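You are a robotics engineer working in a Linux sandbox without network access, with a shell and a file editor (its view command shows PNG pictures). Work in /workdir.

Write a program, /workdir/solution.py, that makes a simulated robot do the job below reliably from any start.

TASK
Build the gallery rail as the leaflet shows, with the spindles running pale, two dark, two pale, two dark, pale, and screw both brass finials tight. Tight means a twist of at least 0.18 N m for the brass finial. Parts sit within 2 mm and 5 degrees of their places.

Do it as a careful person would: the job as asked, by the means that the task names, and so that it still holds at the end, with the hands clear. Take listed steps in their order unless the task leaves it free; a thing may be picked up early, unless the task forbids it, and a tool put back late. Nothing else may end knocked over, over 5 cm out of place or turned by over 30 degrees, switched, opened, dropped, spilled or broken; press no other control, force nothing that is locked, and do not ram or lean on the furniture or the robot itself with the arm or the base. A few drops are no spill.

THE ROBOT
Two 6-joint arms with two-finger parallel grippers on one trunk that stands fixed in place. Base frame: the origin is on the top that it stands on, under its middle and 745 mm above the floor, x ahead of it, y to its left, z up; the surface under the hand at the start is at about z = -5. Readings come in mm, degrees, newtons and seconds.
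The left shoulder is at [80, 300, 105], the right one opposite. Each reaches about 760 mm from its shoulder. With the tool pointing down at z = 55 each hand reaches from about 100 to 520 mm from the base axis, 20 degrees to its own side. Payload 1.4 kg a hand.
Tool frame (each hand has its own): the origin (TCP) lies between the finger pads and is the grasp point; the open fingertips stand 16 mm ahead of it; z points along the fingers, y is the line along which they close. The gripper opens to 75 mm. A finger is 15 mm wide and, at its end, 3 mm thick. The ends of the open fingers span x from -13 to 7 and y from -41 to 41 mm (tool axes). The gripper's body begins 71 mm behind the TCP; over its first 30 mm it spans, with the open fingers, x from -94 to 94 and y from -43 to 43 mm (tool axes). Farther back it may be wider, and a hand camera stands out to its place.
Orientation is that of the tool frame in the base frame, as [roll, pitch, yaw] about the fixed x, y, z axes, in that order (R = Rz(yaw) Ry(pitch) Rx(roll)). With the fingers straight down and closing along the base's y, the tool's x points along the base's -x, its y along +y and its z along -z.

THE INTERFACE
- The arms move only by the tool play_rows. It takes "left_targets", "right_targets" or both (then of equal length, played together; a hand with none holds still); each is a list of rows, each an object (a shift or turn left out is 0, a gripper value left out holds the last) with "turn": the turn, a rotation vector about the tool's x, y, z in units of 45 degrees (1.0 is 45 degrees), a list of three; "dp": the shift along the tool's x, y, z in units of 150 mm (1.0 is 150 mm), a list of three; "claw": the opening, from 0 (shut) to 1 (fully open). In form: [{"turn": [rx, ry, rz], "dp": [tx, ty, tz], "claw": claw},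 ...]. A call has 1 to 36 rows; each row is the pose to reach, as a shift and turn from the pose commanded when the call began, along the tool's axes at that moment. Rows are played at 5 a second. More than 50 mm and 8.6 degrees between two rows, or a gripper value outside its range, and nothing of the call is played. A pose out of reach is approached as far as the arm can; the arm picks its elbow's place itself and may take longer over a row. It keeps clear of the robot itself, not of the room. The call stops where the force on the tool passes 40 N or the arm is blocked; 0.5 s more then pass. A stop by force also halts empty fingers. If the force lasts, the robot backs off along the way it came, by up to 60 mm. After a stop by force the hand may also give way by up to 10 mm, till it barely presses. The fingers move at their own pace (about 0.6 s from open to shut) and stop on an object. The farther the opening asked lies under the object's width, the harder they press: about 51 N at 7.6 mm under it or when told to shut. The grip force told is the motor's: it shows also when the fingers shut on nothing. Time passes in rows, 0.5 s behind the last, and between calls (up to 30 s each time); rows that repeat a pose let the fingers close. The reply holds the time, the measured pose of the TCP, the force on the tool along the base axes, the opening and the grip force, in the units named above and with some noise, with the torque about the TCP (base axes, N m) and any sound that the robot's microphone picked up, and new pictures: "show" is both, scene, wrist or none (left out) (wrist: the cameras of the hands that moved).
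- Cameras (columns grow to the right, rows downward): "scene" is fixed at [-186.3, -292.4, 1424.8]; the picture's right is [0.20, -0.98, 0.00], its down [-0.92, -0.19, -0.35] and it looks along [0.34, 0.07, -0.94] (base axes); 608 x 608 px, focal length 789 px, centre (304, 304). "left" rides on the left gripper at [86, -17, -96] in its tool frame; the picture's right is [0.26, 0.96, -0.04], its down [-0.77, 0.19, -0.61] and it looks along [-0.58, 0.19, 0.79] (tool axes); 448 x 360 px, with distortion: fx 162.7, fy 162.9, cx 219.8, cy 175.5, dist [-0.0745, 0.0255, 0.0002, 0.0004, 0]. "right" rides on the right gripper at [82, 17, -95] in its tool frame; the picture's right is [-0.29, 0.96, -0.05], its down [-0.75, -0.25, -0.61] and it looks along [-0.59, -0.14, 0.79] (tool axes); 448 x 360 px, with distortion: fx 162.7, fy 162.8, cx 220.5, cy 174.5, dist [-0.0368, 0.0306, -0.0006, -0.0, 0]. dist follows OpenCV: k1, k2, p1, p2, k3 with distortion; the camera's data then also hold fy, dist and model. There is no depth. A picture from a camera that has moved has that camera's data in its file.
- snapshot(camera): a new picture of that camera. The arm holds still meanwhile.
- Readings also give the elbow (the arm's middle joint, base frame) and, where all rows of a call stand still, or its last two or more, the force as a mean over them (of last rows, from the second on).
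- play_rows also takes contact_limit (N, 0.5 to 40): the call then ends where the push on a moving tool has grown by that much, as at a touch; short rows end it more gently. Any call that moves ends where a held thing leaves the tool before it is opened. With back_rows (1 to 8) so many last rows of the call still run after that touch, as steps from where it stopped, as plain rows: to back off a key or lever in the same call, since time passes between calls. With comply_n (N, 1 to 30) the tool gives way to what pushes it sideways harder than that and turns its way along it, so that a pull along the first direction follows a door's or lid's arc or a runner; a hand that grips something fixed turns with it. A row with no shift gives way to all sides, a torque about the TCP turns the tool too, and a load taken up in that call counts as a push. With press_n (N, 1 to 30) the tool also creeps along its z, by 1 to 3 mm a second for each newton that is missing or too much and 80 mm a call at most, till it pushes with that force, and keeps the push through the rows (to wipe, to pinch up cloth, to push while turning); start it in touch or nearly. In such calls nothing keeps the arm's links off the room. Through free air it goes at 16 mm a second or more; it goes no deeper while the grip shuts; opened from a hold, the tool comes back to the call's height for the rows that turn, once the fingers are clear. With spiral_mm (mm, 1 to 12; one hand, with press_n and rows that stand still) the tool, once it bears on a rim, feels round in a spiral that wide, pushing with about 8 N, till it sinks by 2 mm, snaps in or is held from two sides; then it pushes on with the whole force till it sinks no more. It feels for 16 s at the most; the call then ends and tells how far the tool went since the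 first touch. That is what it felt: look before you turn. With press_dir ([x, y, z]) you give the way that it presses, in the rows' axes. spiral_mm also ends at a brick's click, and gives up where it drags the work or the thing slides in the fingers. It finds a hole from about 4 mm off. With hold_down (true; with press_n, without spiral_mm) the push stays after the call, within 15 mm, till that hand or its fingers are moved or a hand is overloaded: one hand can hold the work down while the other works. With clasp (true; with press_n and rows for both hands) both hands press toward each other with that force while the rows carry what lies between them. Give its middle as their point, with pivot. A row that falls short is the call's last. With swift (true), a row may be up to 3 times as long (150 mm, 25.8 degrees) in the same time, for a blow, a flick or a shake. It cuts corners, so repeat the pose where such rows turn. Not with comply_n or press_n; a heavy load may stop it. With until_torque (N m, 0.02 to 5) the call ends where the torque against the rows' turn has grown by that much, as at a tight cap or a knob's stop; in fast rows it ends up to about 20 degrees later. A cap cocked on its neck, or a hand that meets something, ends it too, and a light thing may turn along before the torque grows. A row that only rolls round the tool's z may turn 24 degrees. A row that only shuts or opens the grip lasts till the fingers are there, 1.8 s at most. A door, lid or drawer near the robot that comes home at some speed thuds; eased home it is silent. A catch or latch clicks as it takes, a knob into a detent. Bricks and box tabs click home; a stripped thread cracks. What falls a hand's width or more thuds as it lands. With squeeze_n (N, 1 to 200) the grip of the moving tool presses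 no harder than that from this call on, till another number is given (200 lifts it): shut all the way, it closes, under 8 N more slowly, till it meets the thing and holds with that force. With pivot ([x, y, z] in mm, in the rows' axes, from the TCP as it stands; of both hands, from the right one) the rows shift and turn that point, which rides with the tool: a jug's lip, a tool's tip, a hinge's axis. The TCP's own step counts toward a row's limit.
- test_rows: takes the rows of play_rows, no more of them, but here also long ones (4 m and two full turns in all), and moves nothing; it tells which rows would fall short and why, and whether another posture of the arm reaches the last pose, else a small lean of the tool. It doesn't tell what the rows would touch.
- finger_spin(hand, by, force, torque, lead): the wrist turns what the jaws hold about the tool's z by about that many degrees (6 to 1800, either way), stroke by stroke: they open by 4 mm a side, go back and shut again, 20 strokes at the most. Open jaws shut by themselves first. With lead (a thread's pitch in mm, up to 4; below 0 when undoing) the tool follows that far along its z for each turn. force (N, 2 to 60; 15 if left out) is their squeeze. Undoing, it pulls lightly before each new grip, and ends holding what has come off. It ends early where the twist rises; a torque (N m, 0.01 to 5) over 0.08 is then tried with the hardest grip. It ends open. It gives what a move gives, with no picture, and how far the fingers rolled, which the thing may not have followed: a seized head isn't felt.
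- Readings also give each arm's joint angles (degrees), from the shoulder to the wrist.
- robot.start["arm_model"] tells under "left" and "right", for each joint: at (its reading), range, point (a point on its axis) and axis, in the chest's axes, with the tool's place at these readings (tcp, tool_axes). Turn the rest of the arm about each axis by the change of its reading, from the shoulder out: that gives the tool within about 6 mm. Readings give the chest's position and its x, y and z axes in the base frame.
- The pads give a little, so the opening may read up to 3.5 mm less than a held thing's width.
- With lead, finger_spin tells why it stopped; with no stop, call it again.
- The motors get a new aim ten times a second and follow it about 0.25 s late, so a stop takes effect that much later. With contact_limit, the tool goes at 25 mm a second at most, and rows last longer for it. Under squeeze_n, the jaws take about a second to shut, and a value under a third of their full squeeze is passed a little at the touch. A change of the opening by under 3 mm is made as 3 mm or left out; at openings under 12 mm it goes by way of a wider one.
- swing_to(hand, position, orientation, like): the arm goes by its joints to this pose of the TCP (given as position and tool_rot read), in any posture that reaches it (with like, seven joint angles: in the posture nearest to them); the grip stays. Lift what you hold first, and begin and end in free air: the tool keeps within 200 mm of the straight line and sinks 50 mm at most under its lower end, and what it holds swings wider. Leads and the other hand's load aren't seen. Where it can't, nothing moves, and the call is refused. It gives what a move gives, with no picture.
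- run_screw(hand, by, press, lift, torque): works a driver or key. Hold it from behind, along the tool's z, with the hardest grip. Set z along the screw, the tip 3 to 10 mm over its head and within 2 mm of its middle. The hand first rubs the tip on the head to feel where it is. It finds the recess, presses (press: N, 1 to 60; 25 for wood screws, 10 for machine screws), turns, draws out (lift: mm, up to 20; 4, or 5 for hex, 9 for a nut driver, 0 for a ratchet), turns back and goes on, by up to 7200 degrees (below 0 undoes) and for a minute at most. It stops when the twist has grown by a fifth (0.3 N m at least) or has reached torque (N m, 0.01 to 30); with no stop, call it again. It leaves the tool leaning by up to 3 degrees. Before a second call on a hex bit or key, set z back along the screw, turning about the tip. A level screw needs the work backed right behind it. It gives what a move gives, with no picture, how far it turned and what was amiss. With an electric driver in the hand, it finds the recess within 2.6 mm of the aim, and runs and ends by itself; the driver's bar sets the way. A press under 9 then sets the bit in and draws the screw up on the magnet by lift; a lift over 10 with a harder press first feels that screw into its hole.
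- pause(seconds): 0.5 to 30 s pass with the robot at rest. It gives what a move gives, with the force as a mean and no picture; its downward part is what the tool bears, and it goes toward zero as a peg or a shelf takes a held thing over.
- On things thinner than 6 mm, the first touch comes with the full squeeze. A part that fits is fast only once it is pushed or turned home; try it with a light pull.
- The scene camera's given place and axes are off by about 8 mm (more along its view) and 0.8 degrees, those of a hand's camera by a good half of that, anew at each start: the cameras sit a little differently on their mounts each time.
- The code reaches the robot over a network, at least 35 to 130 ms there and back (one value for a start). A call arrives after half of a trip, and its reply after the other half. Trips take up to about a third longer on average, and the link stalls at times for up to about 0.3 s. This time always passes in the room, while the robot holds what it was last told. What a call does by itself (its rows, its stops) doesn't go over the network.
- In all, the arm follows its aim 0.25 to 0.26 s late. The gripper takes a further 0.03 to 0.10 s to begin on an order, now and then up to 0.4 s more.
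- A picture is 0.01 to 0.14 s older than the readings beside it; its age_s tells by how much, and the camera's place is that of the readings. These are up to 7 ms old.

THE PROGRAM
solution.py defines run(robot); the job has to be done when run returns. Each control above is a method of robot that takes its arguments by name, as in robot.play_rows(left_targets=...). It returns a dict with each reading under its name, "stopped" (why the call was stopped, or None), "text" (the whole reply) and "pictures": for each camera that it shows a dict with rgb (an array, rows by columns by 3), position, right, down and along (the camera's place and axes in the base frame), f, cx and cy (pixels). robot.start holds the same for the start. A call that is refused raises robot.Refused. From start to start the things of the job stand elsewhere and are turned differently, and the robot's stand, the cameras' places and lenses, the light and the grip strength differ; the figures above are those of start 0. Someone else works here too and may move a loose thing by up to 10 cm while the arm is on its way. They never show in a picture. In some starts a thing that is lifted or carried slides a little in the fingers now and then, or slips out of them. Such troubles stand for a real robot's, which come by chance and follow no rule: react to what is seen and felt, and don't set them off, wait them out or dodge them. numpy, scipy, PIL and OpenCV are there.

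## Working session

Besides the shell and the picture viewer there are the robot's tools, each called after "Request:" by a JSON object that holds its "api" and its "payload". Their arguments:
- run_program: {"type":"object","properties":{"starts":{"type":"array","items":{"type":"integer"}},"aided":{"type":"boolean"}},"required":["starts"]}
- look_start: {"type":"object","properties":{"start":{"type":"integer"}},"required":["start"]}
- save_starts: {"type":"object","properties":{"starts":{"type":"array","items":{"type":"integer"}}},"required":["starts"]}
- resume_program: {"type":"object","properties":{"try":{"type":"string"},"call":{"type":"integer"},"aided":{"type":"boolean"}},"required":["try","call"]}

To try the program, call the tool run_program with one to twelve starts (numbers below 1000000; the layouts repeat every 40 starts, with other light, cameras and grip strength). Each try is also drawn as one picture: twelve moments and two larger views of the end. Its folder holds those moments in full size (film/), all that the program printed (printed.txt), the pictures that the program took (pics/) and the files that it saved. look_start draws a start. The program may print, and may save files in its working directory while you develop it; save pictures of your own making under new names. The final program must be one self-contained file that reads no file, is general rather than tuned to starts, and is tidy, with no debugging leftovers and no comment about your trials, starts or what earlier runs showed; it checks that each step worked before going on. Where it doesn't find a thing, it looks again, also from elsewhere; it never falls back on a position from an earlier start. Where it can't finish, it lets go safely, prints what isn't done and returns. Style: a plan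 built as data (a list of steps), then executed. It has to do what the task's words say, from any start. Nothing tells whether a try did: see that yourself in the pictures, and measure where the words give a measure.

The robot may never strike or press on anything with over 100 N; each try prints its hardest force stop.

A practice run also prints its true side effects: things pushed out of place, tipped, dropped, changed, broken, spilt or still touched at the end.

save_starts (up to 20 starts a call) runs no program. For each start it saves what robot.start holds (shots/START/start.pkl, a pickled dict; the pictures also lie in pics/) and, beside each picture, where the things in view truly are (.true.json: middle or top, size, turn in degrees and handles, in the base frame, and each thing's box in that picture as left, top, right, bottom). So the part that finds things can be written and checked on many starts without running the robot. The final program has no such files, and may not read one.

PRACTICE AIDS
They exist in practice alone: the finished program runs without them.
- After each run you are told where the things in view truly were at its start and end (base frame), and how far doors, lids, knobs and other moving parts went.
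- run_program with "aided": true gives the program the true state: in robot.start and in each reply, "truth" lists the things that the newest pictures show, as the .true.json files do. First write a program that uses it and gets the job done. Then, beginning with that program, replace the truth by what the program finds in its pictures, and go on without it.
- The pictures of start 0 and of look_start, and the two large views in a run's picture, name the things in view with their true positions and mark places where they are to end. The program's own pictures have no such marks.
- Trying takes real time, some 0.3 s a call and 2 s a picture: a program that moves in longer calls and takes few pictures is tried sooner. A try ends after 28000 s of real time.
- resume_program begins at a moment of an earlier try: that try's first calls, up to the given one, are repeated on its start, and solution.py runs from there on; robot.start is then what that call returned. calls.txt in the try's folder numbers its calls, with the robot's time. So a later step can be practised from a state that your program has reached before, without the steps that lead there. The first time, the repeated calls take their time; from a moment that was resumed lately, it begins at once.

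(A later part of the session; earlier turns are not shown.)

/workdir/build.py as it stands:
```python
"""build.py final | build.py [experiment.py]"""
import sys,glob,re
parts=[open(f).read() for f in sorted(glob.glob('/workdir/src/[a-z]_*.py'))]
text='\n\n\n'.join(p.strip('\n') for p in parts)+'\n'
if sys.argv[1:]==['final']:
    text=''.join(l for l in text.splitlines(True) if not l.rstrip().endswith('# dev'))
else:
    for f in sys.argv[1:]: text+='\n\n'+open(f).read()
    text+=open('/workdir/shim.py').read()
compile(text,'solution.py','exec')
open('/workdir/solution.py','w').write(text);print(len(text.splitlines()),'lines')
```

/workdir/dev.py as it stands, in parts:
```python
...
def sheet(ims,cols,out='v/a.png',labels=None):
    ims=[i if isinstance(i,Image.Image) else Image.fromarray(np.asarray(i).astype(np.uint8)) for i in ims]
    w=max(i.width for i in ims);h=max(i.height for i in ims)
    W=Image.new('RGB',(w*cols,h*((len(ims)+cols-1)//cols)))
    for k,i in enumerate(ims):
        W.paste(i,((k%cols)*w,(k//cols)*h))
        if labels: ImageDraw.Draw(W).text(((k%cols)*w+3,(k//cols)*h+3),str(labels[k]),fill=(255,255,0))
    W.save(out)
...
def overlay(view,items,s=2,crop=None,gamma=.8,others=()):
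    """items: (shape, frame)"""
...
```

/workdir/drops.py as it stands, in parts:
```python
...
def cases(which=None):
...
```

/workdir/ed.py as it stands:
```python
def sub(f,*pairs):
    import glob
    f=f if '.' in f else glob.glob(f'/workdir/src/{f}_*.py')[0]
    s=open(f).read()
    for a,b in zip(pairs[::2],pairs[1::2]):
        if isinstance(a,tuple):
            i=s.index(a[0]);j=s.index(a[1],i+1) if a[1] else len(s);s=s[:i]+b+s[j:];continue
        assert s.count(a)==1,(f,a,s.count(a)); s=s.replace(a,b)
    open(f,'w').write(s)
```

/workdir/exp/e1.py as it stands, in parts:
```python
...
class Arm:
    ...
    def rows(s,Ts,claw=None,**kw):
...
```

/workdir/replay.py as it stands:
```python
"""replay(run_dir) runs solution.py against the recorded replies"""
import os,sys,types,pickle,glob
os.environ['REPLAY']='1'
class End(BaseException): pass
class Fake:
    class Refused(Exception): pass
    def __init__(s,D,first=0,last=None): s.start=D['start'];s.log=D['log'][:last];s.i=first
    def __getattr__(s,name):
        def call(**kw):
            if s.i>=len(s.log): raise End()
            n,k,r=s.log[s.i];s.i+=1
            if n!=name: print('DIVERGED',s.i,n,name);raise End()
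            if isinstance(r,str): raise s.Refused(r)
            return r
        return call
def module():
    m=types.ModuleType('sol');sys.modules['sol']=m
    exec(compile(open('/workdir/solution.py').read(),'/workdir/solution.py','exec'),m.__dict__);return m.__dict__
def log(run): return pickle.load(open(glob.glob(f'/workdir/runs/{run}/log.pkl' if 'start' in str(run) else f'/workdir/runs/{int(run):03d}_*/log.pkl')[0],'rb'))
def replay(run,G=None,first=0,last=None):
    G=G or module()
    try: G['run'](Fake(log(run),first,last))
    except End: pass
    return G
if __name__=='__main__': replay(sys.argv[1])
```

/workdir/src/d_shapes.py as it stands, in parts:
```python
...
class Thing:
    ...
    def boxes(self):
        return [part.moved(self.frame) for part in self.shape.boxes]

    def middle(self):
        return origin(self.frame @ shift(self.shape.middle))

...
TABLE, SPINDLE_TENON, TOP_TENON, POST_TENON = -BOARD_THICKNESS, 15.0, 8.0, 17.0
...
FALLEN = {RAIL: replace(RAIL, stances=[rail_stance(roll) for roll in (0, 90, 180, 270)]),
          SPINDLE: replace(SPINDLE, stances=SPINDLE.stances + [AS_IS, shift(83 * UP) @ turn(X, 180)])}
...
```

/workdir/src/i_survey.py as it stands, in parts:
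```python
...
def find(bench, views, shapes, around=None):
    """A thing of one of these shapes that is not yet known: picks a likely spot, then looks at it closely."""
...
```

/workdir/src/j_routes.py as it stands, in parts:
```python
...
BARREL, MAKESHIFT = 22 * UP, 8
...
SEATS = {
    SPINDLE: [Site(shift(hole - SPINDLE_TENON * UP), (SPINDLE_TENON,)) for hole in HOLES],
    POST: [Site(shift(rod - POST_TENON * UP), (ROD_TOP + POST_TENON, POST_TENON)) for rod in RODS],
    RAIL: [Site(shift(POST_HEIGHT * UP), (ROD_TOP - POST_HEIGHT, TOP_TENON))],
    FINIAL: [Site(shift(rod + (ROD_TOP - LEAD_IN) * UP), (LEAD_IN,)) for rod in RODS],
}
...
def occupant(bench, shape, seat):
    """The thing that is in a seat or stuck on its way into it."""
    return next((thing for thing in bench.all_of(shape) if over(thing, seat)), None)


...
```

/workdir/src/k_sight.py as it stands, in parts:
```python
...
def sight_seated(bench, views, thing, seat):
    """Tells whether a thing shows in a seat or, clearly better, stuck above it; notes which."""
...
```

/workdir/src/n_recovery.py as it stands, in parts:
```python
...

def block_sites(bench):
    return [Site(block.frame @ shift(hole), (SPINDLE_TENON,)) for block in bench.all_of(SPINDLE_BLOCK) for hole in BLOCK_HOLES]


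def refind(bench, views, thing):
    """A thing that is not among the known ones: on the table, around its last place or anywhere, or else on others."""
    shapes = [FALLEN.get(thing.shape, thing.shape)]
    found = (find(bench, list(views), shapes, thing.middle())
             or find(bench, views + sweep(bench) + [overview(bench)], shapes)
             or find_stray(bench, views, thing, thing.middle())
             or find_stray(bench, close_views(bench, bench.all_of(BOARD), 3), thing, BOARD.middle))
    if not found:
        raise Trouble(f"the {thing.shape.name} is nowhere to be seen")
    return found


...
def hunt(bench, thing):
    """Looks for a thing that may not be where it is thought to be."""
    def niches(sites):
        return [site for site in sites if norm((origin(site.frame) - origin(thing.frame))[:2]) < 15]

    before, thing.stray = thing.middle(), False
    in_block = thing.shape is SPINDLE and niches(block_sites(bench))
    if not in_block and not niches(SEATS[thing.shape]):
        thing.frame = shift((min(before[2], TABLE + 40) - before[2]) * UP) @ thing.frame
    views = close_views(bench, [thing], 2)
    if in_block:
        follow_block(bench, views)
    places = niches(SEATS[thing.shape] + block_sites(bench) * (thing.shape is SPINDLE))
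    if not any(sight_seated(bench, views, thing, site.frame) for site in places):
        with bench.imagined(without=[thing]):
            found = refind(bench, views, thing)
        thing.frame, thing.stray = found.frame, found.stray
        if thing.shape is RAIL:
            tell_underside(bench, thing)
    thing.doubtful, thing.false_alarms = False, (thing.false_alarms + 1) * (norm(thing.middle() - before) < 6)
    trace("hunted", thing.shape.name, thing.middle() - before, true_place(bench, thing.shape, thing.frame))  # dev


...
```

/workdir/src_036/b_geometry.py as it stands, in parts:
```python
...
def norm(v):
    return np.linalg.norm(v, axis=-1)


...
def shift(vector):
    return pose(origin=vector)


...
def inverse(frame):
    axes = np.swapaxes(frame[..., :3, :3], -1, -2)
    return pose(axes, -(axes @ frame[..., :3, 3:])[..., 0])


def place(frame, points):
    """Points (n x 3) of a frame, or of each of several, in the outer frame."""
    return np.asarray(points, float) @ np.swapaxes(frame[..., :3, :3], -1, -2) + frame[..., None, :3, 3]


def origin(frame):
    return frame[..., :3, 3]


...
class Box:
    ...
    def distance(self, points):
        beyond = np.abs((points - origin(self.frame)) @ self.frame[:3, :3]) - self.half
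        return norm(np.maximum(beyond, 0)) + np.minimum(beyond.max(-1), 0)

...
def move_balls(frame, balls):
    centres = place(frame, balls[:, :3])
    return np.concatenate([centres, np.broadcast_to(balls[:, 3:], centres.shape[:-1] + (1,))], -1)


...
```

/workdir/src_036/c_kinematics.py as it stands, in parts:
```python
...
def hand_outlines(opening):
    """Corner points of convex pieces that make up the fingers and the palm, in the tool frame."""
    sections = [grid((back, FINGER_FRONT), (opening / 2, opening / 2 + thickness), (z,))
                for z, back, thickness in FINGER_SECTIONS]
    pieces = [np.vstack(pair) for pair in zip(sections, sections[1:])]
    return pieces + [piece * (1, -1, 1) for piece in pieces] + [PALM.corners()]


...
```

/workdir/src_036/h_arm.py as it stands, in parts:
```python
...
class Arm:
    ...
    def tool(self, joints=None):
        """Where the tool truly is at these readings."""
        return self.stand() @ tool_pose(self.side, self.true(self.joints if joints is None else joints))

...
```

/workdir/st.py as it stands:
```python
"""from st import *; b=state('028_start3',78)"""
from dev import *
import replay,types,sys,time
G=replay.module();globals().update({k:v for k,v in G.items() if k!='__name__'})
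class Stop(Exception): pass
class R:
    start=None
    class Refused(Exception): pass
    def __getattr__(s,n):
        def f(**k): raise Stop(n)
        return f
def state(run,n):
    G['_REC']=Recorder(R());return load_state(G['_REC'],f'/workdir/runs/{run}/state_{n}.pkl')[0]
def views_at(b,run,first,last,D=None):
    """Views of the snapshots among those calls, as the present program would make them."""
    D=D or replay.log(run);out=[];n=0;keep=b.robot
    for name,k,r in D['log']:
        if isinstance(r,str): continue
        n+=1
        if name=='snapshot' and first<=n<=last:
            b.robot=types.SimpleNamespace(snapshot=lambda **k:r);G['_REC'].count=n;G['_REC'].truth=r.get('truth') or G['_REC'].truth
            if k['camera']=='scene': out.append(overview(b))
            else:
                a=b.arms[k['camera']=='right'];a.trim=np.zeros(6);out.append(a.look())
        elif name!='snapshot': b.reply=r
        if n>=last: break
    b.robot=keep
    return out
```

```bash
cd /workdir && grep -vE "   \?|board [0-9]|steadied" runs/040_start31/trace.txt | cut -c1-230 | sed -n 10,40p; echo; grep -vE "   \?|board [0-9]|steadied|in hand|aim" runs/041_start5/trace.txt | cut -c1-150 | head -24
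```

```text
[132 325s] stray 0.36 [-179.92    0.85   38.5 ] -1.0 T[  3.5  -4.4 -17.6]0
[132 325s] hunted post [ -46.85  -17.38 -109.78] T[  3.5  -4.4 -17.6]0
[132 325s] improvised post right 7.13
[139 351s] gripped 23.4 [ 0.26  0.02  0.5  -0.12 -0.78  0.37] T[  3.5  -4.4 -18.1]0
[143 357s] REPLY stopped in row 6 (right hand): the force on the tool passed its limit at 45 N (the readings are from after the stop); the commanded pose is now the measured one
[144 358s] REPLY stopped in row 3 (right hand): the force on the tool passed its limit at 56 N (the readings are from after the stop); the commanded pose is now the measured one
[144 358s] STATE TROUBLE there is no place to put the post down 294
[146 362s] REPLY stopped in row 5 (right hand): the held thing left the tool; the commanded pose is now the measured one
[150 368s] candidate post 0.76 [204.36 -62.77  -5.4 ]
[154 374s] candidate post 0.0 [ 376.56 -118.13   -5.37]
[170 399s] candidate post 1.46 [141.21 589.05  -5.37]
[174 409s] candidate post 1.74 [201.23 646.6   -5.37]
[180 429s] candidate post 2.75 [262.46 664.24  -5.38]
[188 444s] candidate post 2.9 [ 66.67 691.18  -5.38]
[195 472s] stray 0.21 [-45.4  223.78   2.34] -0.45 T[-131.  -227.3   18.1]0
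[197 482s] stray 0.19 [ 93.1  258.38 -12.13] 0.0 T[  50.1 -313.9   21.6]0
[200 502s] stray 0.24 [ 65.22 242.51  -6.7 ] -0.13 T[  78.  -298.    16.1]0
[202 516s] stray 0.26 [ 55.22 240.09  -5.78] -0.15 T[  88.  -295.6   15.2]0
[204 526s] stray 0.24 [ 66.26 239.52  -5.83] -0.15 T[  76.9 -295.    15.3]0
[212 556s] stray 0.32 [-21.5  -30.67  12.  ] 0.0 T[-154.9   27.2    8.5]0
[214 568s] stray 0.25 [-22.83 -31.23  12.  ] 0.0 T[-153.6   27.7    8.5]0
[216 579s] stray 0.24 [ 48.38 216.95  -4.02] 0.38 T[  94.8 -272.5   13.5]0
[218 594s] stray 0.22 [ 53.55 229.08  -8.07] 0.28 T[  89.7 -284.7   17.6]0
[220 609s] stray 0.24 [ 62.51 287.03  -1.73] -0.33 T[  80.7 -342.6   11.3]0
[220 609s] STATE TROUBLE the post is nowhere to be seen 304
[224 625s] candidate post 1.0 [217.85 -56.56  -5.59]
[228 632s] candidate post 0.13 [357.13  -1.36  -5.61]
[244 656s] candidate post 1.47 [139.32 587.58  -5.59]
[248 666s] candidate post 1.38 [430.67 470.42  -5.56]
[254 683s] candidate post 2.45 [484.64 409.37  -5.55]
[258 693s] candidate post 2.04 [517.89 394.29  -5.55]

[474 662s] candidate rail 0.28 [ 317.53 -229.25    2.  ]
[489 685s] candidate rail 1.0 [286.57 588.91   1.99]
[495 695s] candidate rail 0.75 [292.02 858.88   1.99]
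[499 703s] candidate rail 0.88 [208.12 889.56   1.99]
[503 716s] candidate rail 1.45 [392.9  874.31   1.99]
[509 736s] stray 0.42 [-23.26  31.54   8.  ] 1.0 T[ 1.1  4.2 -2. ]0
[511 743s] stray 0.47 [-22.58  33.01   8.  ] 1.0 T[ 0.5  2.7 -2. ]0
[517 757s] pitted 8 0.98
[517 757s] pitted 8 0.98
[517 757s] pitted 8 0.98
[517 757s] hunted rail [  3.38  29.9  -70.27] T[ 0.4  2.7 -1.8]0
[517 757s] improvised rail right 1.85
[526 781s] gripped 26.9 [-0.4   0.77 -5.59  0.57  1.24 -1.98] T[ 0.4  2.8 -1.8]0
[536 800s] sight rail 109 1.0 [-0.13 -0.23  0.26 -0.02  4.84  0.79]
[540 806s] candidate rail 1.8 [ 372.23 -461.7     1.82]
[544 811s] found rail [ 374.67 -458.68    9.81] -1.0 T[ 3.5 -1.2 -1.8]0
[550 817s] pitted 8 0.99
[550 817s] pitted 8 0.99
[550 817s] pitted 8 0.99
[550 817s] hunted rail [-4.85  1.78  1.95] T[ 3.5 -1.2 -1.8]0
[550 817s] route rail 4.0 right 2 direct
[552 821s] sight rail 112 1.0 [-0.03  0.15  0.51 -0.1   2.62  0.16]
[554 823s] sight rail 213 1.0 [-0.03 -0.07  0.   -0.03  0.15 -0.66]
[556 826s] gripped 25.5 [-0.3  -0.1   0.16 -0.12 -0.24 -0.6 ] T[ 3.1  1.5 -1.3]0
```

```bash
cd /workdir && grep -vE "   \?|board [0-9]|steadied" runs/040_start31/trace.txt | cut -c1-200 | sed -n 1,9p; head -5 runs/040_start31/calls.txt | cut -c1-150;  head -3 runs/037_start31/calls.txt | cut -c1-150; grep -E "^\[(7[0-9]) " runs/033_start31/trace.txt | cut -c1-220; ls runs/040_start31/pics | head -3; ls runs/037_start31/pics | head -3
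```

```text
[80 196s] right fell short [ 8.68 -0.14  1.73  1.2   3.08  5.39]
[84 200s] candidate post 0.59 [233.08 -38.56  -6.05]
[88 206s] candidate post 0.03 [ 346.09 -187.42   -6.04]
[104 230s] candidate post 1.53 [141.91 588.61  -6.05]
[108 242s] candidate post 1.47 [398.62 505.53  -5.57]
[112 254s] candidate post 2.42 [456.77 441.55  -5.58]
[118 272s] candidate post 2.62 [513.99 377.51  -5.6 ]
[128 303s] stray 0.38 [-180.11    0.72   38.5 ] -1.0 T[  3.7  -4.3 -17.8]0
[130 313s] stray 0.39 [-180.34    0.29   38.5 ] -1.0 T[  3.9  -3.9 -17.8]0
1 2.7 s play_rows
2 4.2 s play_rows
3 4.3 s snapshot
4 6.5 s play_rows
5 6.5 s snapshot
1 2.7 s play_rows
2 4.2 s play_rows
3 4.3 s snapshot
[70 178s] right board 177 1.0 [-0.07  0.18  0.03  0.04 -0.25 -0.46] 6.74
[70 178s] paleness [-0.44  0.6   0.65  0.6   0.73 -0.6  -0.7  -0.74]
[70 178s] STATE tell the pale spindles from the dark ones
[70 178s] STATE lay the finials within reach
[70 178s] route post 1.47 right 3 direct
[72 183s] right board 54 1.0 [ 0.07 -0.02 -0.05  0.29  0.31  0.32] 0.63
[72 183s] sight post 66 1.0 [ 0.   -0.12 -0.4   2.13 -0.83 -0.86]
[74 185s] right board 44 1.0 [-0.01  0.09  0.12 -1.07  0.25  0.18] 1.33
[74 185s] sight post 137 0.97 [-0.07 -0.14  0.12  0.98  1.28 -0.29]
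[77 190s] gripped 23.2 [-0.09  0.17  0.05  1.02  0.04  0.6 ] T[ -0.1 -10.7   0.7]0
[79 195s] REPLY heard: thud
[79 195s] REPLY stopped in row 14 (right hand): the held thing left the tool; the commanded pose is now the measured one
[79 195s] STATE TROUBLE the post slipped out of the fingers
102_right.json
102_right.png
104_right.json
101_right.json
101_right.png
103_right.json
```

```bash
cd /workdir && sed -n 76,84p runs/040_start31/calls.txt; sed -n 76,80p runs/037_start31/calls.txt; sed -n 76,80p runs/033_start31/calls.txt; python - <<'E'
from PIL import Image
import glob,re
fs=sorted(glob.glob('runs/040_start31/pics/*.png'),key=lambda f:int(re.findall(r'(\d+)_',f)[-1]))[:6]
print(fs)
im=Image.new('RGB',(448*3,720))
for i,f in enumerate(fs): im.paste(Image.open(f).resize((448,360)),(448*(i%3),360*(i//3)))
im.save('v/a.png')
E
```

```text
76 188.0 s play_rows
77 189.7 s play_rows
78 190.9 s play_rows
79 194.6 s play_rows
80 196.5 s play_rows
81 197.4 s play_rows
82 197.5 s snapshot
83 199.8 s play_rows
84 199.8 s snapshot
76 188.0 s play_rows
77 189.7 s play_rows
78 190.9 s play_rows
79 195.1 s play_rows
80 197.0 s play_rows
76 188.0 s play_rows
77 189.7 s play_rows
78 190.9 s play_rows
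79 195.1 s play_rows
80 196.9 s play_rows
['runs/040_start31/pics/102_right.png', 'runs/040_start31/pics/104_right.png', 'runs/040_start31/pics/107_right.png', 'runs/040_start31/pics/109_right.png', 'runs/040_start31/pics/112_left.png', 'runs/040_start31/pics/115_left.png']
```

View /workdir/v/a.png

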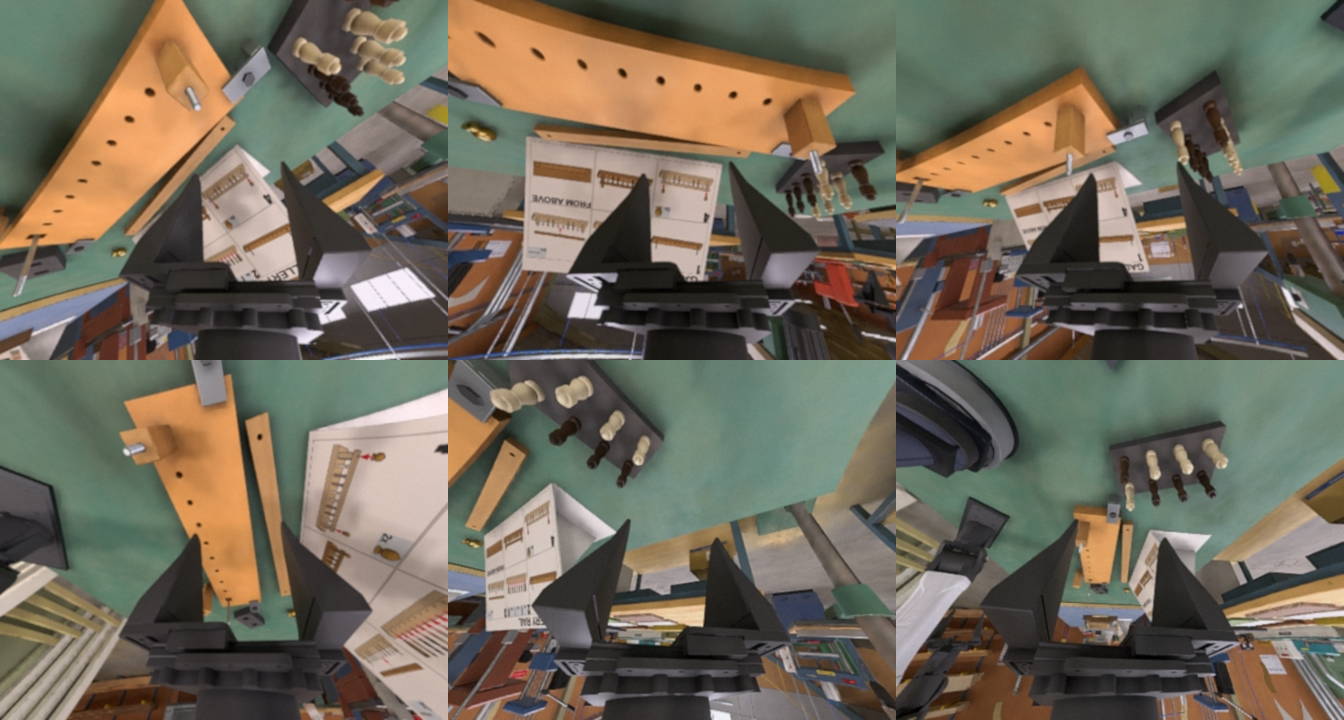

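```bash
cd /workdir && cat > /tmp/e.py <<'E'
from ed import sub
sub('n','''def refind(bench, views, thing):
    """A thing that is not among the known ones: on the table, around its last place or anywhere, or else on others."""
    shapes = [FALLEN.get(thing.shape, thing.shape)]
    found = (find(bench, list(views), shapes, thing.middle())
''','''def find_seated(bench, views, thing):
    """A thing that has fallen right into a free seat near its last place, which has to show more clearly than usual."""
    seats = [seat for seat in SEATS.get(thing.shape, []) if not occupant(bench, thing.shape, seat)]
    guesses = [Thing(thing.shape, seat.frame, false_alarms=-1) for seat in sites_under(thing, seats, 90)]
    return next((guess for guess in guesses if sight_seated(bench, views, guess, guess.frame)), None)


def refind(bench, views, thing):
    """A thing that is not among the known ones: around its last place, anywhere on the table, or else on others."""
    shapes = [FALLEN.get(thing.shape, thing.shape)]
    found = (find(bench, list(views), shapes, thing.middle())
             or find_seated(bench, views, thing)
''','''    def niches(sites):
        return [site for site in sites if norm((origin(site.frame) - origin(thing.frame))[:2]) < 15]

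''','','niches(block_sites(bench))','sites_under(thing, block_sites(bench))','not niches(SEATS[thing.shape])','not sites_under(thing, SEATS[thing.shape])',
'niches(SEATS[thing.shape] + ','sites_under(thing, SEATS[thing.shape] + ',
'''def block_sites(bench):''','''def sites_under(thing, sites, reach=15):
    return [site for site in sites if norm((origin(site.frame) - origin(thing.frame))[:2]) < reach]


def block_sites(bench):''')
E
PYTHONPATH=/workdir python /tmp/e.py && cat > t28.py <<'E'
from st import *
for run in ('040_start31','037_start31'):
    b=state('033_start31',79)
    t=[t for t in b.things if t.doubtful][-1];b.things.remove(t)
    V=views_at(b,run,1,5 if '040' in run else 4)
    print(run,len(V),find_seated(b,V,t))
from drops import cases
for k,name,b,t,V,c in cases():
    if find_seated(b,V[:2],t): print(k,name,t.shape.name,c)
E
REPLAY=1 python t28.py | cut -c1-160 | grep -v "^ " ; python build.py
```

```text
[3 0s] right board 207 0.98 [ 0.03  0.07 -0.1   0.16  0.02 -0.19] 1.28
[5 0s] right board 198 0.96 [ 0.05 -0.01 -0.08  1.01 -0.22  0.38] 3.72
2638 linesTraceback (most recent call last):
  File "/workdir/t28.py", line 6, in <module>
    print(run,len(V),find_seated(b,V,t))
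                     ^^^^^^^^^^^
NameError: name 'find_seated' is not defined
```

```bash
cd /workdir && REPLAY=1 python t28.py | cut -c1-160 | grep -v "^ "
```

```text
[3 0s] right board 207 0.98 [ 0.03  0.07 -0.1   0.16  0.02 -0.19] 1.28
[5 0s] right board 198 0.96 [ 0.05 -0.01 -0.08  1.01 -0.22  0.38] 3.72
[5 0s] seated? post 113 0.77 0.77 0.76 0.0 T[ 3.1 -3.3 -0.4]0
040_start31 2 Thing(shape=Shape(name='post', colour='warm', pieces=[array([[-12., -12.,  17.],



[2 0s] right board 194 0.98 [ 0.05  0.12 -0.21  0.29 -0.26  0.07] 3.22
[4 0s] right board 161 0.98 [-0.09  0.08 -0.3   0.96 -0.71 -0.08] 4.89
[4 0s] seated? post 12 0.09 0.18 -21.79 0.0 T[225.7  99.7 -13.5]101
037_start31 2 None
```

```bash
cd /workdir && python build.py && cp -r src src_042 && ls runs | tr '\n' ' ' | sed 's/_start/:/g' | tail -c 900; df -h . | tail -1
```

```text
2638 lines
004:9 005:9 006:9 007:9 008:14 008:2 008:22 008:31 008:7 008:9 009:2 009:31 009:7 009:9 010:31 011:9 012:9 013:26 013:9 014:9 015:9 016:9 017:9 018:9 019:9 020:9 021:9 022:9 023:9 024:9 025:9 026:0 026:14 026:21 026:9 027:9 028:14 028:21 028:3 028:7 029:21 030:21 031:21 032:21 033:1 033:16 033:17 033:20 033:3 033:31 033:32 033:5 034:0 034:1 034:11 034:16 034:2 034:20 034:21 034:29 034:37 034:38 034:5 034:8 035:11 035:17 035:29 035:3 035:7 035:8 036:11 036:2 036:29 036:3 036:5 036:8 037:31 038:37 039:37 040:31 041:5 /dev/vda        252G   11G   71G  14% /
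```

Request:
{"api": "run_program", "payload": {"starts": [45,71,77,40,41,44], "aided": true}}

```text
start 45: the program ran to its end; ended at 1169 s after 631 calls; force stops 0; side effects: none; picture: runs/042_start45/film.png
truly, at the start (base frame, mm): ash spindle middle [399.0, 130.0, 50.0], turned -107.0 degrees; walnut spindle middle [340.0, 99.0, 50.0], turned -115.0 degrees; walnut spindle middle [423.0, 68.0, 50.0], turned -143.0 degrees; ash spindle middle [440.0, 115.0, 50.0], turned 132.0 degrees; ash spindle middle [358.0, 146.0, 50.0], turned -124.0 degrees; walnut spindle middle [381.0, 83.0, 50.0], turned -85.0 degrees; walnut spindle middle [299.0, 114.0, 50.0], turned 26.0 degrees; ash spindle middle [317.0, 161.0, 50.0], turned 118.0 degrees; gallery post middle [90.0, -469.0, 38.0], turned -150.0 degrees; top rail middle [440.0, -186.0, 8.0], turned -98.0 degrees; brass finial middle [147.0, -612.0, 13.0], turned -128.0 degrees; brass finial middle [201.0, -350.0, 13.0], turned -170.0 degrees; spindle block middle [370.0, 115.0, 12.0], turned -111.0 degrees; gallery rail leaflet middle [595.0, -203.0, 132.0], turned -91.0 degrees; post block middle [249.0, -639.0, 12.0], turned -126.0 degrees
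truly, at the end (base frame, mm): ash spindle middle [242.0, -394.0, 54.0], turned 97.0 degrees; walnut spindle middle [271.0, -196.0, 54.0], turned -88.0 degrees; walnut spindle middle [248.0, -354.0, 54.0], turned 88.0 degrees; ash spindle middle [283.0, -117.0, 54.0], turned 80.0 degrees; ash spindle middle [260.0, -275.0, 54.0], turned 159.0 degrees; walnut spindle middle [254.0, -315.0, 54.0], turned -172.0 degrees; walnut spindle middle [277.0, -157.0, 54.0], turned 52.0 degrees; ash spindle middle [266.0, -236.0, 54.0], turned 130.0 degrees; gallery post middle [237.0, -434.0, 49.0], turned -9.0 degrees; gallery post middle [289.0, -78.0, 49.0], turned 172.0 degrees; top rail middle [263.0, -256.0, 96.0], turned -98.0 degrees; brass finial middle [289.0, -77.0, 121.0], turned -175.0 degrees; brass finial middle [237.0, -434.0, 121.0], turned 162.0 degrees; post block middle [249.0, -639.0, 12.0], turned -126.0 degrees
The gallery rail is built and both finials are tight.

start 71: the program ran to its end; ended at 1379 s after 889 calls; force stops 0; side effects: none; picture: runs/042_start71/film.png
truly, at the start (base frame, mm): ash spindle middle [231.0, 111.0, 44.0], turned -10.0 degrees; walnut spindle middle [297.0, 225.0, 44.0], turned 156.0 degrees; walnut spindle middle [188.0, 136.0, 44.0], turned 21.0 degrees; ash spindle middle [210.0, 174.0, 44.0], turned -35.0 degrees; ash spindle middle [232.0, 212.0, 44.0], turned 3.0 degrees; walnut spindle middle [275.0, 187.0, 44.0], turned 156.0 degrees; walnut spindle middle [253.0, 149.0, 44.0], turned -48.0 degrees; ash spindle middle [254.0, 250.0, 44.0], turned -20.0 degrees; gallery post middle [419.0, -478.0, 32.0], turned 97.0 degrees; gallery post middle [409.0, -313.0, 32.0], turned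 -95.0 degrees; top rail middle [467.0, -103.0, 2.0], turned -43.0 degrees; brass finial middle [376.0, -538.0, 7.0], turned 101.0 degrees; brass finial middle [715.0, -312.0, 7.0], turned -131.0 degrees; spindle block middle [242.0, 180.0, 6.0], turned -30.0 degrees; post block middle [608.0, -412.0, 6.0], turned -27.0 degrees; gallery rail leaflet middle [600.0, -36.0, 126.0], turned -48.0 degrees
truly, at the end (base frame, mm): ash spindle middle [264.0, -68.0, 48.0], turned -13.0 degrees; walnut spindle middle [419.0, -251.0, 48.0], turned 122.0 degrees; walnut spindle middle [316.0, -129.0, 48.0], turned -12.0 degrees; ash spindle middle [342.0, -160.0, 48.0], turned -74.0 degrees; ash spindle middle [368.0, -190.0, 48.0], turned -109.0 degrees; walnut spindle middle [290.0, -99.0, 48.0], turned 138.0 degrees; walnut spindle middle [393.0, -221.0, 48.0], turned -94.0 degrees; ash spindle middle [445.0, -282.0, 48.0], turned -68.0 degrees; gallery post middle [238.0, -38.0, 43.0], turned 130.0 degrees; gallery post middle [471.0, -312.0, 43.0], turned -50.0 degrees; top rail middle [355.0, -174.0, 90.0], turned -50.0 degrees; brass finial middle [238.0, -38.0, 115.0], turned -71.0 degrees; brass finial middle [471.0, -312.0, 115.0], turned -134.0 degrees; spindle block middle [242.0, 180.0, 6.0], turned -30.0 degrees
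Trying to put the left finial on its rod: the hand met something on its way to the finial.
Trying to put the left finial on its rod: the hand met something on its way to the finial.
The gallery rail is built and both finials are tight.

start 77: the program ran to its end; ended at 1199 s after 639 calls; force stops 0; side effects: none; picture: runs/042_start77/film.png
truly, at the start (base frame, mm): ash spindle middle [366.0, 98.0, 50.0], turned -90.0 degrees; walnut spindle middle [326.0, 79.0, 50.0], turned -63.0 degrees; walnut spindle middle [246.0, 42.0, 50.0], turned 177.0 degrees; ash spindle middle [265.0, 106.0, 50.0], turned 144.0 degrees; ash spindle middle [305.0, 124.0, 50.0], turned -113.0 degrees; walnut spindle middle [345.0, 143.0, 50.0], turned 168.0 degrees; walnut spindle middle [225.0, 87.0, 50.0], turned 16.0 degrees; ash spindle middle [286.0, 61.0, 50.0], turned 116.0 degrees; gallery post middle [639.0, -653.0, 38.0], turned -171.0 degrees; gallery post middle [337.0, -561.0, 38.0], turned 57.0 degrees; top rail middle [454.0, -204.0, 7.0], turned -53.0 degrees; brass finial middle [295.0, -392.0, 12.0], turned 173.0 degrees; brass finial middle [500.0, -674.0, 12.0], turned 177.0 degrees; spindle block middle [295.0, 93.0, 11.0], turned -65.0 degrees; gallery rail leaflet middle [572.0, -81.0, 132.0], turned -62.0 degrees; post block middle [665.0, -477.0, 11.0], turned -56.0 degrees
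truly, at the end (base frame, mm): ash spindle middle [271.0, -133.0, 54.0], turned -117.0 degrees; walnut spindle middle [293.0, -167.0, 54.0], turned -85.0 degrees; ash spindle middle [356.0, -269.0, 54.0], turned 62.0 degrees; ash spindle middle [419.0, -371.0, 54.0], turned 136.0 degrees; walnut spindle middle [398.0, -337.0, 54.0], turned 87.0 degrees; walnut spindle middle [377.0, -303.0, 54.0], turned -114.0 degrees; ash spindle middle [335.0, -235.0, 54.0], turned 93.0 degrees; gallery post middle [440.0, -405.0, 49.0], turned 123.0 degrees; gallery post middle [250.0, -99.0, 49.0], turned 122.0 degrees; top rail middle [345.0, -252.0, 95.0], turned -58.0 degrees; brass finial middle [440.0, -405.0, 120.0], turned 180.0 degrees; brass finial middle [250.0, -99.0, 120.0], turned -154.0 degrees
The gallery rail is built and both finials are tight.

start 40: the program ran to its end; ended at 1038 s after 539 calls; force stops 0; side effects: none; picture: runs/042_start40/film.png
truly, at the start (base frame, mm): ash spindle middle [325.0, 89.0, 46.0], turned 29.0 degrees; walnut spindle middle [282.0, 140.0, 46.0], turned -35.0 degrees; walnut spindle middle [193.0, 91.0, 46.0], turned 50.0 degrees; ash spindle middle [326.0, 139.0, 46.0], turned -65.0 degrees; ash spindle middle [281.0, 90.0, 46.0], turned 143.0 degrees; walnut spindle middle [237.0, 90.0, 46.0], turned 32.0 degrees; walnut spindle middle [238.0, 140.0, 46.0], turned 115.0 degrees; ash spindle middle [194.0, 141.0, 46.0], turned 158.0 degrees; gallery post middle [167.0, -406.0, 34.0], turned -26.0 degrees; gallery post middle [476.0, -470.0, 34.0], turned -87.0 degrees; top rail middle [436.0, -233.0, 3.0], turned 109.0 degrees; brass finial middle [286.0, -633.0, 8.0], turned 48.0 degrees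; brass finial middle [498.0, -520.0, 8.0], turned -61.0 degrees; spindle block middle [259.0, 115.0, 7.0], turned -91.0 degrees; post block middle [334.0, -536.0, 7.0], turned -47.0 degrees; gallery rail leaflet middle [557.0, -67.0, 128.0], turned -80.0 degrees
truly, at the end (base frame, mm): ash spindle middle [243.0, -185.0, 50.0], turned -8.0 degrees; walnut spindle middle [234.0, -106.0, 50.0], turned -71.0 degrees; walnut spindle middle [239.0, -145.0, 50.0], turned 75.0 degrees; ash spindle middle [230.0, -66.0, 50.0], turned -130.0 degrees; ash spindle middle [248.0, -225.0, 50.0], turned -179.0 degrees; walnut spindle middle [253.0, -265.0, 50.0], turned -107.0 degrees; walnut spindle middle [257.0, -304.0, 50.0], turned -9.0 degrees; ash spindle middle [262.0, -344.0, 50.0], turned 92.0 degrees; gallery post middle [267.0, -383.0, 45.0], turned 97.0 degrees; gallery post middle [225.0, -26.0, 45.0], turned 7.0 degrees; top rail middle [246.0, -205.0, 91.0], turned -83.0 degrees; brass finial middle [225.0, -26.0, 116.0], turned -85.0 degrees; brass finial middle [267.0, -384.0, 116.0], turned -148.0 degrees; post block middle [334.0, -536.0, 7.0], turned -47.0 degrees
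The gallery rail is built and both finials are tight.

start 41: the program ran to its end; ended at 1343 s after 794 calls; force stops 0; side effects: none; picture: runs/042_start41/film.png
truly, at the start (base frame, mm): ash spindle middle [365.0, 125.0, 48.0], turned -171.0 degrees; walnut spindle middle [334.0, 156.0, 48.0], turned 120.0 degrees; walnut spindle middle [428.0, 63.0, 48.0], turned 102.0 degrees; ash spindle middle [463.0, 99.0, 48.0], turned 56.0 degrees; ash spindle middle [432.0, 130.0, 48.0], turned 139.0 degrees; walnut spindle middle [397.0, 94.0, 48.0], turned 59.0 degrees; walnut spindle middle [401.0, 161.0, 48.0], turned 75.0 degrees; ash spindle middle [370.0, 192.0, 48.0], turned 78.0 degrees; gallery post middle [414.0, -493.0, 36.0], turned 42.0 degrees; gallery post middle [129.0, -190.0, 36.0], turned -157.0 degrees; top rail middle [339.0, -232.0, 6.0], turned -107.0 degrees; gallery rail leaflet middle [521.0, -192.0, 131.0], turned -104.0 degrees; spindle block middle [399.0, 128.0, 10.0], turned -135.0 degrees; post block middle [290.0, -543.0, 10.0], turned -104.0 degrees
truly, at the end (base frame, mm): ash spindle middle [201.0, -296.0, 52.0], turned 119.0 degrees; walnut spindle middle [210.0, -256.0, 52.0], turned 33.0 degrees; walnut spindle middle [251.0, -61.0, 52.0], turned 45.0 degrees; ash spindle middle [259.0, -22.0, 52.0], turned -21.0 degrees; ash spindle middle [234.0, -139.0, 52.0], turned 117.0 degrees; walnut spindle middle [243.0, -100.0, 52.0], turned 6.0 degrees; walnut spindle middle [218.0, -217.0, 52.0], turned 18.0 degrees; ash spindle middle [226.0, -178.0, 52.0], turned 21.0 degrees; gallery post middle [267.0, 18.0, 47.0], turned 168.0 degrees; gallery post middle [193.0, -335.0, 47.0], turned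 169.0 degrees; top rail middle [231.0, -159.0, 94.0], turned -102.0 degrees; brass finial middle [193.0, -335.0, 119.0], turned 115.0 degrees; brass finial middle [267.0, 18.0, 119.0], turned 64.0 degrees; post block middle [290.0, -543.0, 10.0], turned -104.0 degrees
Trying to lay the finials within reach: the hand met something on its way to the finial.
Trying to set the left post on its rod: the hand met something on its way to the post.
Trying to set the right post on its rod: the hand met something on its way to the post.
The gallery rail is built and both finials are tight.

start 44: the program ran to its end; ended at 1082 s after 620 calls; force stops 0; side effects: none; picture: runs/042_start44/film.png
truly, at the start (base frame, mm): ash spindle middle [339.0, 414.0, 49.0], turned -38.0 degrees; walnut spindle middle [313.0, 379.0, 49.0], turned -111.0 degrees; walnut spindle middle [261.0, 307.0, 49.0], turned 84.0 degrees; ash spindle middle [247.0, 372.0, 49.0], turned -63.0 degrees; ash spindle middle [273.0, 408.0, 49.0], turned 41.0 degrees; walnut spindle middle [299.0, 444.0, 49.0], turned 94.0 degrees; walnut spindle middle [287.0, 343.0, 49.0], turned -82.0 degrees; ash spindle middle [221.0, 337.0, 49.0], turned -171.0 degrees; gallery post middle [286.0, -288.0, 37.0], turned 89.0 degrees; gallery post middle [363.0, -390.0, 37.0], turned 143.0 degrees; top rail middle [435.0, -8.0, 7.0], turned 112.0 degrees; brass finial middle [477.0, -471.0, 12.0], turned -58.0 degrees; brass finial middle [587.0, -260.0, 12.0], turned -80.0 degrees; post block middle [396.0, -307.0, 11.0], turned -26.0 degrees; spindle block middle [280.0, 375.0, 11.0], turned -36.0 degrees
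truly, at the end (base frame, mm): ash spindle middle [249.0, 144.0, 53.0], turned -142.0 degrees; walnut spindle middle [269.0, 66.0, 53.0], turned 161.0 degrees; walnut spindle middle [308.0, -89.0, 53.0], turned -18.0 degrees; ash spindle middle [288.0, -12.0, 53.0], turned 180.0 degrees; ash spindle middle [278.0, 27.0, 53.0], turned -77.0 degrees; walnut spindle middle [259.0, 105.0, 53.0], turned -7.0 degrees; walnut spindle middle [298.0, -50.0, 53.0], turned -152.0 degrees; ash spindle middle [317.0, -128.0, 53.0], turned 60.0 degrees; gallery post middle [327.0, -167.0, 48.0], turned 14.0 degrees; gallery post middle [239.0, 182.0, 48.0], turned -166.0 degrees; top rail middle [283.0, 8.0, 95.0], turned 104.0 degrees; brass finial middle [327.0, -167.0, 120.0], turned -85.0 degrees; brass finial middle [239.0, 182.0, 120.0], turned -61.0 degrees; spindle block middle [280.0, 375.0, 11.0], turned -36.0 degrees; post block middle [396.0, -307.0, 11.0], turned -26.0 degrees
Trying to put the left finial on its rod: the hand met something on its way to the finial.
The gallery rail is built and both finials are tight.
```

```bash
cd /workdir && ./sm 042; for s in 71 41 44; do grep -B5 "TROUBLE the hand met" runs/042_start$s/trace.txt | grep -v "board" | cut -c1-175; done
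```

```text
== 042_start40 calls 539 pecks 14 routes 13: The gallery rail is built and both finials are tight.
== 042_start41 calls 794 pecks 13 routes 17: The gallery rail is built and both finials are tight.
79  the hand met something on its way to the finial 317
110  the hand met something on its way to the post 340
170  the hand met something on its way to the post 353
== 042_start44 calls 620 pecks 14 routes 14: The gallery rail is built and both finials are tight.
417  the hand met something on its way to the finial 408
== 042_start45 calls 631 pecks 16 routes 14: The gallery rail is built and both finials are tight.
== 042_start71 calls 889 pecks 25 routes 18: The gallery rail is built and both finials are tight.
445  the hand met something on its way to the finial 413
463  the hand met something on its way to the finial 413
== 042_start77 calls 639 pecks 13 routes 16: The gallery rail is built and both finials are tight.
[434 582s] seated? rail 182 0.96 0.94 -1.37 -2.61 T[ 2.9 -5.5 -0.1]0
[434 582s] STATE lay the top rail on 413
[434 582s] route finial 7.3 right 0 direct
[437 591s] sight finial 60 0.98 [ 0.06 -0.1   0.16 -2.03 -1.59 -0.37]
[439 593s] sight finial 119 0.95 [-0.07 -0.16 -0.01  1.16  0.25 -0.33]
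[445 600s] STATE TROUBLE the hand met something on its way to the finial 413
--
[453 611s] found finial [ 385.5  -533.77    7.15] 0.0 T[-3.1 -9.9 -0.2]90
[453 611s] hunted finial [1.39 0.25 0.71] T[-3.1 -9.9 -0.2]90
[453 611s] route finial 10.4 right 0 direct
[455 616s] sight finial 58 0.95 [ 0.07 -0.12 -0.49 -1.08 -2.53 -0.06]
[457 618s] sight finial 118 0.94 [-0.04 -0.16  0.12  1.12  1.78 -0.34]
[463 625s] STATE TROUBLE the hand met something on its way to the finial 413
[71 172s] improvised finial right 1.65
[74 192s] sight finial 17 0.94 [-0.01  0.02  0.5   1.15  0.36  0.23]
[76 194s] sight finial 32 0.97 [-0.03 -0.03  0.44  0.55 -0.12  0.12]
[79 199s] STATE TROUBLE the hand met something on its way to the finial 317
--
[105 262s] sight post 64 0.8 [-0.16 -0.28 -0.35 -2.58  0.33 -0.58]
[107 264s] sight post 141 0.84 [ 0.01 -0.07  0.25 -0.11 -0.58  0.36]
[108 266s] REPLY left hand out of reach, approached as far as the arm can: row 3 (row 3: the arm would meet the robot's body; short by 6.0 mm and 0.0 degrees)
[110 268s] STATE TROUBLE the hand met something on its way to the post 340
--
[165 342s] sight post 60 0.83 [-0.15  0.36 -0.76  0.83 -2.64 -1.08]
[167 344s] sight post 132 0.85 [-0.09  0.3   0.78 -0.83 -0.11 -0.28]
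[168 345s] REPLY left hand out of reach, approached as far as the arm can: row 2 (row 2: the arm would meet the robot's body; short by 6.0 mm and 0.0 degrees)
[170 348s] STATE TROUBLE the hand met something on its way to the post 353
[406 549s] seated? rail 177 0.84 0.85 -0.6 -3.2 T[-0.6 11.4 -2.5]0
[406 549s] STATE lay the top rail on 408
[406 549s] route finial 6.29 right 1 direct
[409 559s] sight finial 36 0.86 [-0.01  0.06  0.58 -0.53  2.04 -0.41]
[411 561s] sight finial 79 0.92 [ 0.   -0.19 -0.29  1.25  0.55 -0.54]
[417 568s] STATE TROUBLE the hand met something on its way to the finial 408
```

```bash
cd /workdir && cat > cl.py <<'E'
"""cl.py run first last: readings per call"""
import sys,pickle,numpy as np,replay
np.set_printoptions(suppress=True,precision=1,linewidth=200)
D=replay.log(sys.argv[1]);n=0
for name,k,r in D['log']:
    if isinstance(r,str): continue
    n+=1
    if int(sys.argv[2])<=n<=int(sys.argv[3]) and name=='play_rows':
        s='left' if 'left_targets' in k else 'right';rows=k[s+'_targets']
        print(n,s[0],len(rows),np.array(rows[-1]['dp'])*150,r[s+'_position'],r[s+'_contact_force'],r[s+'_gripper_width'],np.round(r[s+'_joint angles']).astype(int),(r['stopped'] or '')[:40])
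E
python cl.py 042_start71 436 445; python cl.py 042_start71 456 462; python cl.py 042_start44 408 416; python cl.py 042_start41 75 78; sed -n '/^def hand_/,/^def arm_balls/p' src/c_kinematics.py; grep -n "HAND\|FINGER" src/c_kinematics.py | head
```

```text
436 r 11 [-257.6 -270.3  155.6] [354.9, -559.2, 57.8] [-2.1, 3.0, -1.4] 35.7 [-56  41   0  73  71  57  13] 
438 r 3 [ 1.3 -2.8 28.1] [362.1, -550.5, 33.7] [0.4, -1.1, 0.5] 35.7 [-54  41   0  78  65  57  14] 
440 r 3 [-0.8  0.7 23.6] [371.1, -544.5, 19.7] [-1.5, -4.5, 4.8] 35.7 [-53  42   0  81  61  57  16] 
441 r 1 [0.7 0.4 2.8] [371.4, -544.2, 19.3] [-2.7, -4.8, 5.5] 35.7 [-53  41   0  81  60  57  17] 
442 r 1 [0.6 0.3 2.6] [371.5, -544.1, 19.3] [-2.0, -1.1, 4.3] 35.7 [-53  41   0  81  60  57  17] 
443 r 3 [-0.3  1.3 -6.9] [371.3, -544.1, 19.7] [-2.3, -1.8, 3.2] 35.7 [-53  41   0  81  60  57  17] 
444 r 3 [0. 0. 0.] [371.3, -544.1, 19.6] [-0.5, -1.1, 2.7] 35.7 [-53  41   0  81  60  57  17] 
445 r 4 [  1.1   0.7 -50.2] [353.6, -555.7, 53.7] [-1.4, 1.8, -0.3] 35.7 [-56  41   0  74  71  57  13] 
456 r 3 [ 1.9 -3.  27.5] [361.4, -550.0, 30.9] [0.5, -1.7, 0.1] 35.7 [-55  42   0  78  65  57  15] 
458 r 3 [-0.9  2.1 23.3] [370.8, -544.9, 19.4] [-1.3, -3.2, 3.5] 35.7 [-53  42   0  80  61  57  17] 
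459 r 1 [0.8 0.8 2.9] [371.0, -544.6, 19.5] [-1.1, -6.0, 3.8] 35.7 [-53  41   0  81  60  57  17] 
460 r 1 [0.7 0.7 2.9] [371.2, -544.4, 19.2] [-3.2, -5.4, 5.3] 35.7 [-53  41   0  82  60  57  17] 
461 r 3 [-0.5  0.6 -7. ] [371.8, -545.0, 19.9] [-0.2, -3.4, 2.9] 35.7 [-53  41   0  82  60  57  17] 
462 r 3 [0. 0. 0.] [371.7, -544.8, 19.6] [-1.5, -2.6, 2.5] 35.7 [-53  41   0  82  60  57  17] 
408 r 11 [254.  138.7 220.1] [560.9, -225.1, 60.6] [-4.4, -2.5, -0.6] 36.0 [ 23  36   0  88  30 122 -80] 
410 r 3 [ 4.7  4.  27.7] [570.7, -239.5, 41.4] [-1.4, 0.0, 0.4] 36.0 [ 21  38   0  89  25 121 -82] 
412 r 3 [ 2.2  0.5 24.5] [582.2, -246.5, 28.1] [-2.3, 0.3, 2.1] 36.0 [ 19  40   0  88  23 121 -84] 
413 r 1 [1.2 0.5 3.1] [584.7, -247.9, 27.5] [-7.7, 0.8, 3.5] 36.0 [ 19  41   0  87  23 121 -84] 
414 r 1 [0.6 1.5 1.9] [585.1, -248.0, 27.9] [-1.5, 2.3, 4.0] 36.0 [ 19  41   0  87  23 121 -84] 
415 r 3 [ 0.6 -4.7 -5.7] [585.7, -248.1, 28.7] [0.3, 1.3, 1.1] 36.0 [ 19  41   0  87  23 121 -85] 
416 r 3 [0. 0. 0.] [585.7, -248.1, 28.7] [-0.7, 0.8, 1.4] 36.0 [ 19  41   0  87  23 121 -85] 
75 r 3 [ 0.9  0.8 28.7] [199.4, -387.2, 39.5] [-0.2, 3.3, -0.9] 48.1 [-56 -43   0 155  44  76  38] 
77 r 3 [-0.8 -0.9 22.1] [203.6, -388.4, 25.9] [0.4, 0.7, 0.7] 48.1 [-54 -40   0 157  40  76  39] stopped in row 3 (right hand): the force
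78 r 3 [0. 0. 0.] [203.6, -388.4, 25.8] [0.6, 0.4, -0.5] 48.1 [-54 -40   0 157  40  76  39] 
def hand_balls(side, opening):
    """Balls that cover the fingers, the palm and the camera, in the tool frame."""
    finger = FINGER_BALLS + (0, opening / 2, 0, 0)
    camera = [ball_row((5, -3 * side, -120), (65, -14 * side, -113), 10, 4), [(92, -18 * side, -108, 20)]]
    return np.vstack([finger, finger * (1, -1, 1, 1), PALM_BALLS] + camera)


def hand_outlines(opening):
    """Corner points of convex pieces that make up the fingers and the palm, in the tool frame."""
    sections = [grid((back, FINGER_FRONT), (opening / 2, opening / 2 + thickness), (z,))
                for z, back, thickness in FINGER_SECTIONS]
    pieces = [np.vstack(pair) for pair in zip(sections, sections[1:])]
    return pieces + [piece * (1, -1, 1) for piece in pieces] + [PALM.corners()]


def arm_balls(side, stand, joints, carried):
9:HAND = np.array([44.0, 0, 166.3])
28:    return frames[:5] + [frames[5] @ shift(HAND)]
37:    wrist = origin(tool @ shift(-HAND)) - shoulder(side)
68:FINGER_FRONT = 7.0
69:FINGER_SECTIONS = ((16, -3, 3), (8, -10, 4), (1, -16, 5), (-7, -25, 7), (-16, -34, 9), (-26, -46, 13),
76:    for z, back, thickness in FINGER_SECTIONS[:-2] + ((-57, -94, 22),):
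79:        count = min(int((FINGER_FRONT - back) / radius / 1.8) + 1, 5)
80:        rows.append(ball_row((back + radius, y, z), (FINGER_FRONT - radius, y, z), radius, count))
84:FINGER_BALLS = finger_balls()
99:    finger = FINGER_BALLS + (0, opening / 2, 0, 0)
```

```bash
cd /workdir && cat > t29.py <<'E'
from st import *
ims=[]
for run,n,c,snap in (('042_start71',445,442,439),('042_start71',463,460,457),('042_start44',417,414,411)):
    b=state(run,n);D=replay.log(run);L=[x for x in D['log'] if not isinstance(x[2],str)]
    t=[t for t in b.things if t.doubtful][-1];a=b.arms[1];b.reply=L[c-1][2];T=a.tool()
    balls=move_balls(T,a.balls());print('tool axes z',T[2,:3],'finial in tool',place(inverse(T),[origin(t.frame@shift(BARREL))])[0],'axis',(inverse(T)@t.frame)[:3,2],'lowest',(balls[:,2]-balls[:,3]).min()-TABLE, min(place(T,p)[:,2].min() for p in hand_outlines(a.opening))-TABLE,[(x.shape.name,round(min((p.distance(balls[:,:3])-balls[:,3]).min() for p in x.boxes()))) for x in b.things if min((p.distance(balls[:,:3])-balls[:,3]).min() for p in x.boxes())<25])
    V=views_at(b,run,snap,snap,D);ims.append(overlay(V[0],[(t.shape,t.frame)],3,(t.middle(),80)))
sheet(ims,3)
E
python t29.py
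```

```text
tool axes z [ 0.23  0.5  -0.83] finial in tool [ 0.56 -1.33 14.92] axis [-0.96  0.   -0.26] lowest 1.6643364389691584 0.7894270662517968 [('finial', 3)]
tool axes z [ 0.22  0.5  -0.83] finial in tool [ 0.82 -0.66 15.07] axis [-0.97  0.01 -0.26] lowest 1.6934411417462485 0.8230559222064784 [('finial', 3)]
tool axes z [ 0.42 -0.5  -0.76] finial in tool [-0.77  4.61 13.83] axis [-0.88 -0.01 -0.47] lowest 2.324568517228709 1.222953598427324 [('finial', 0)]
```

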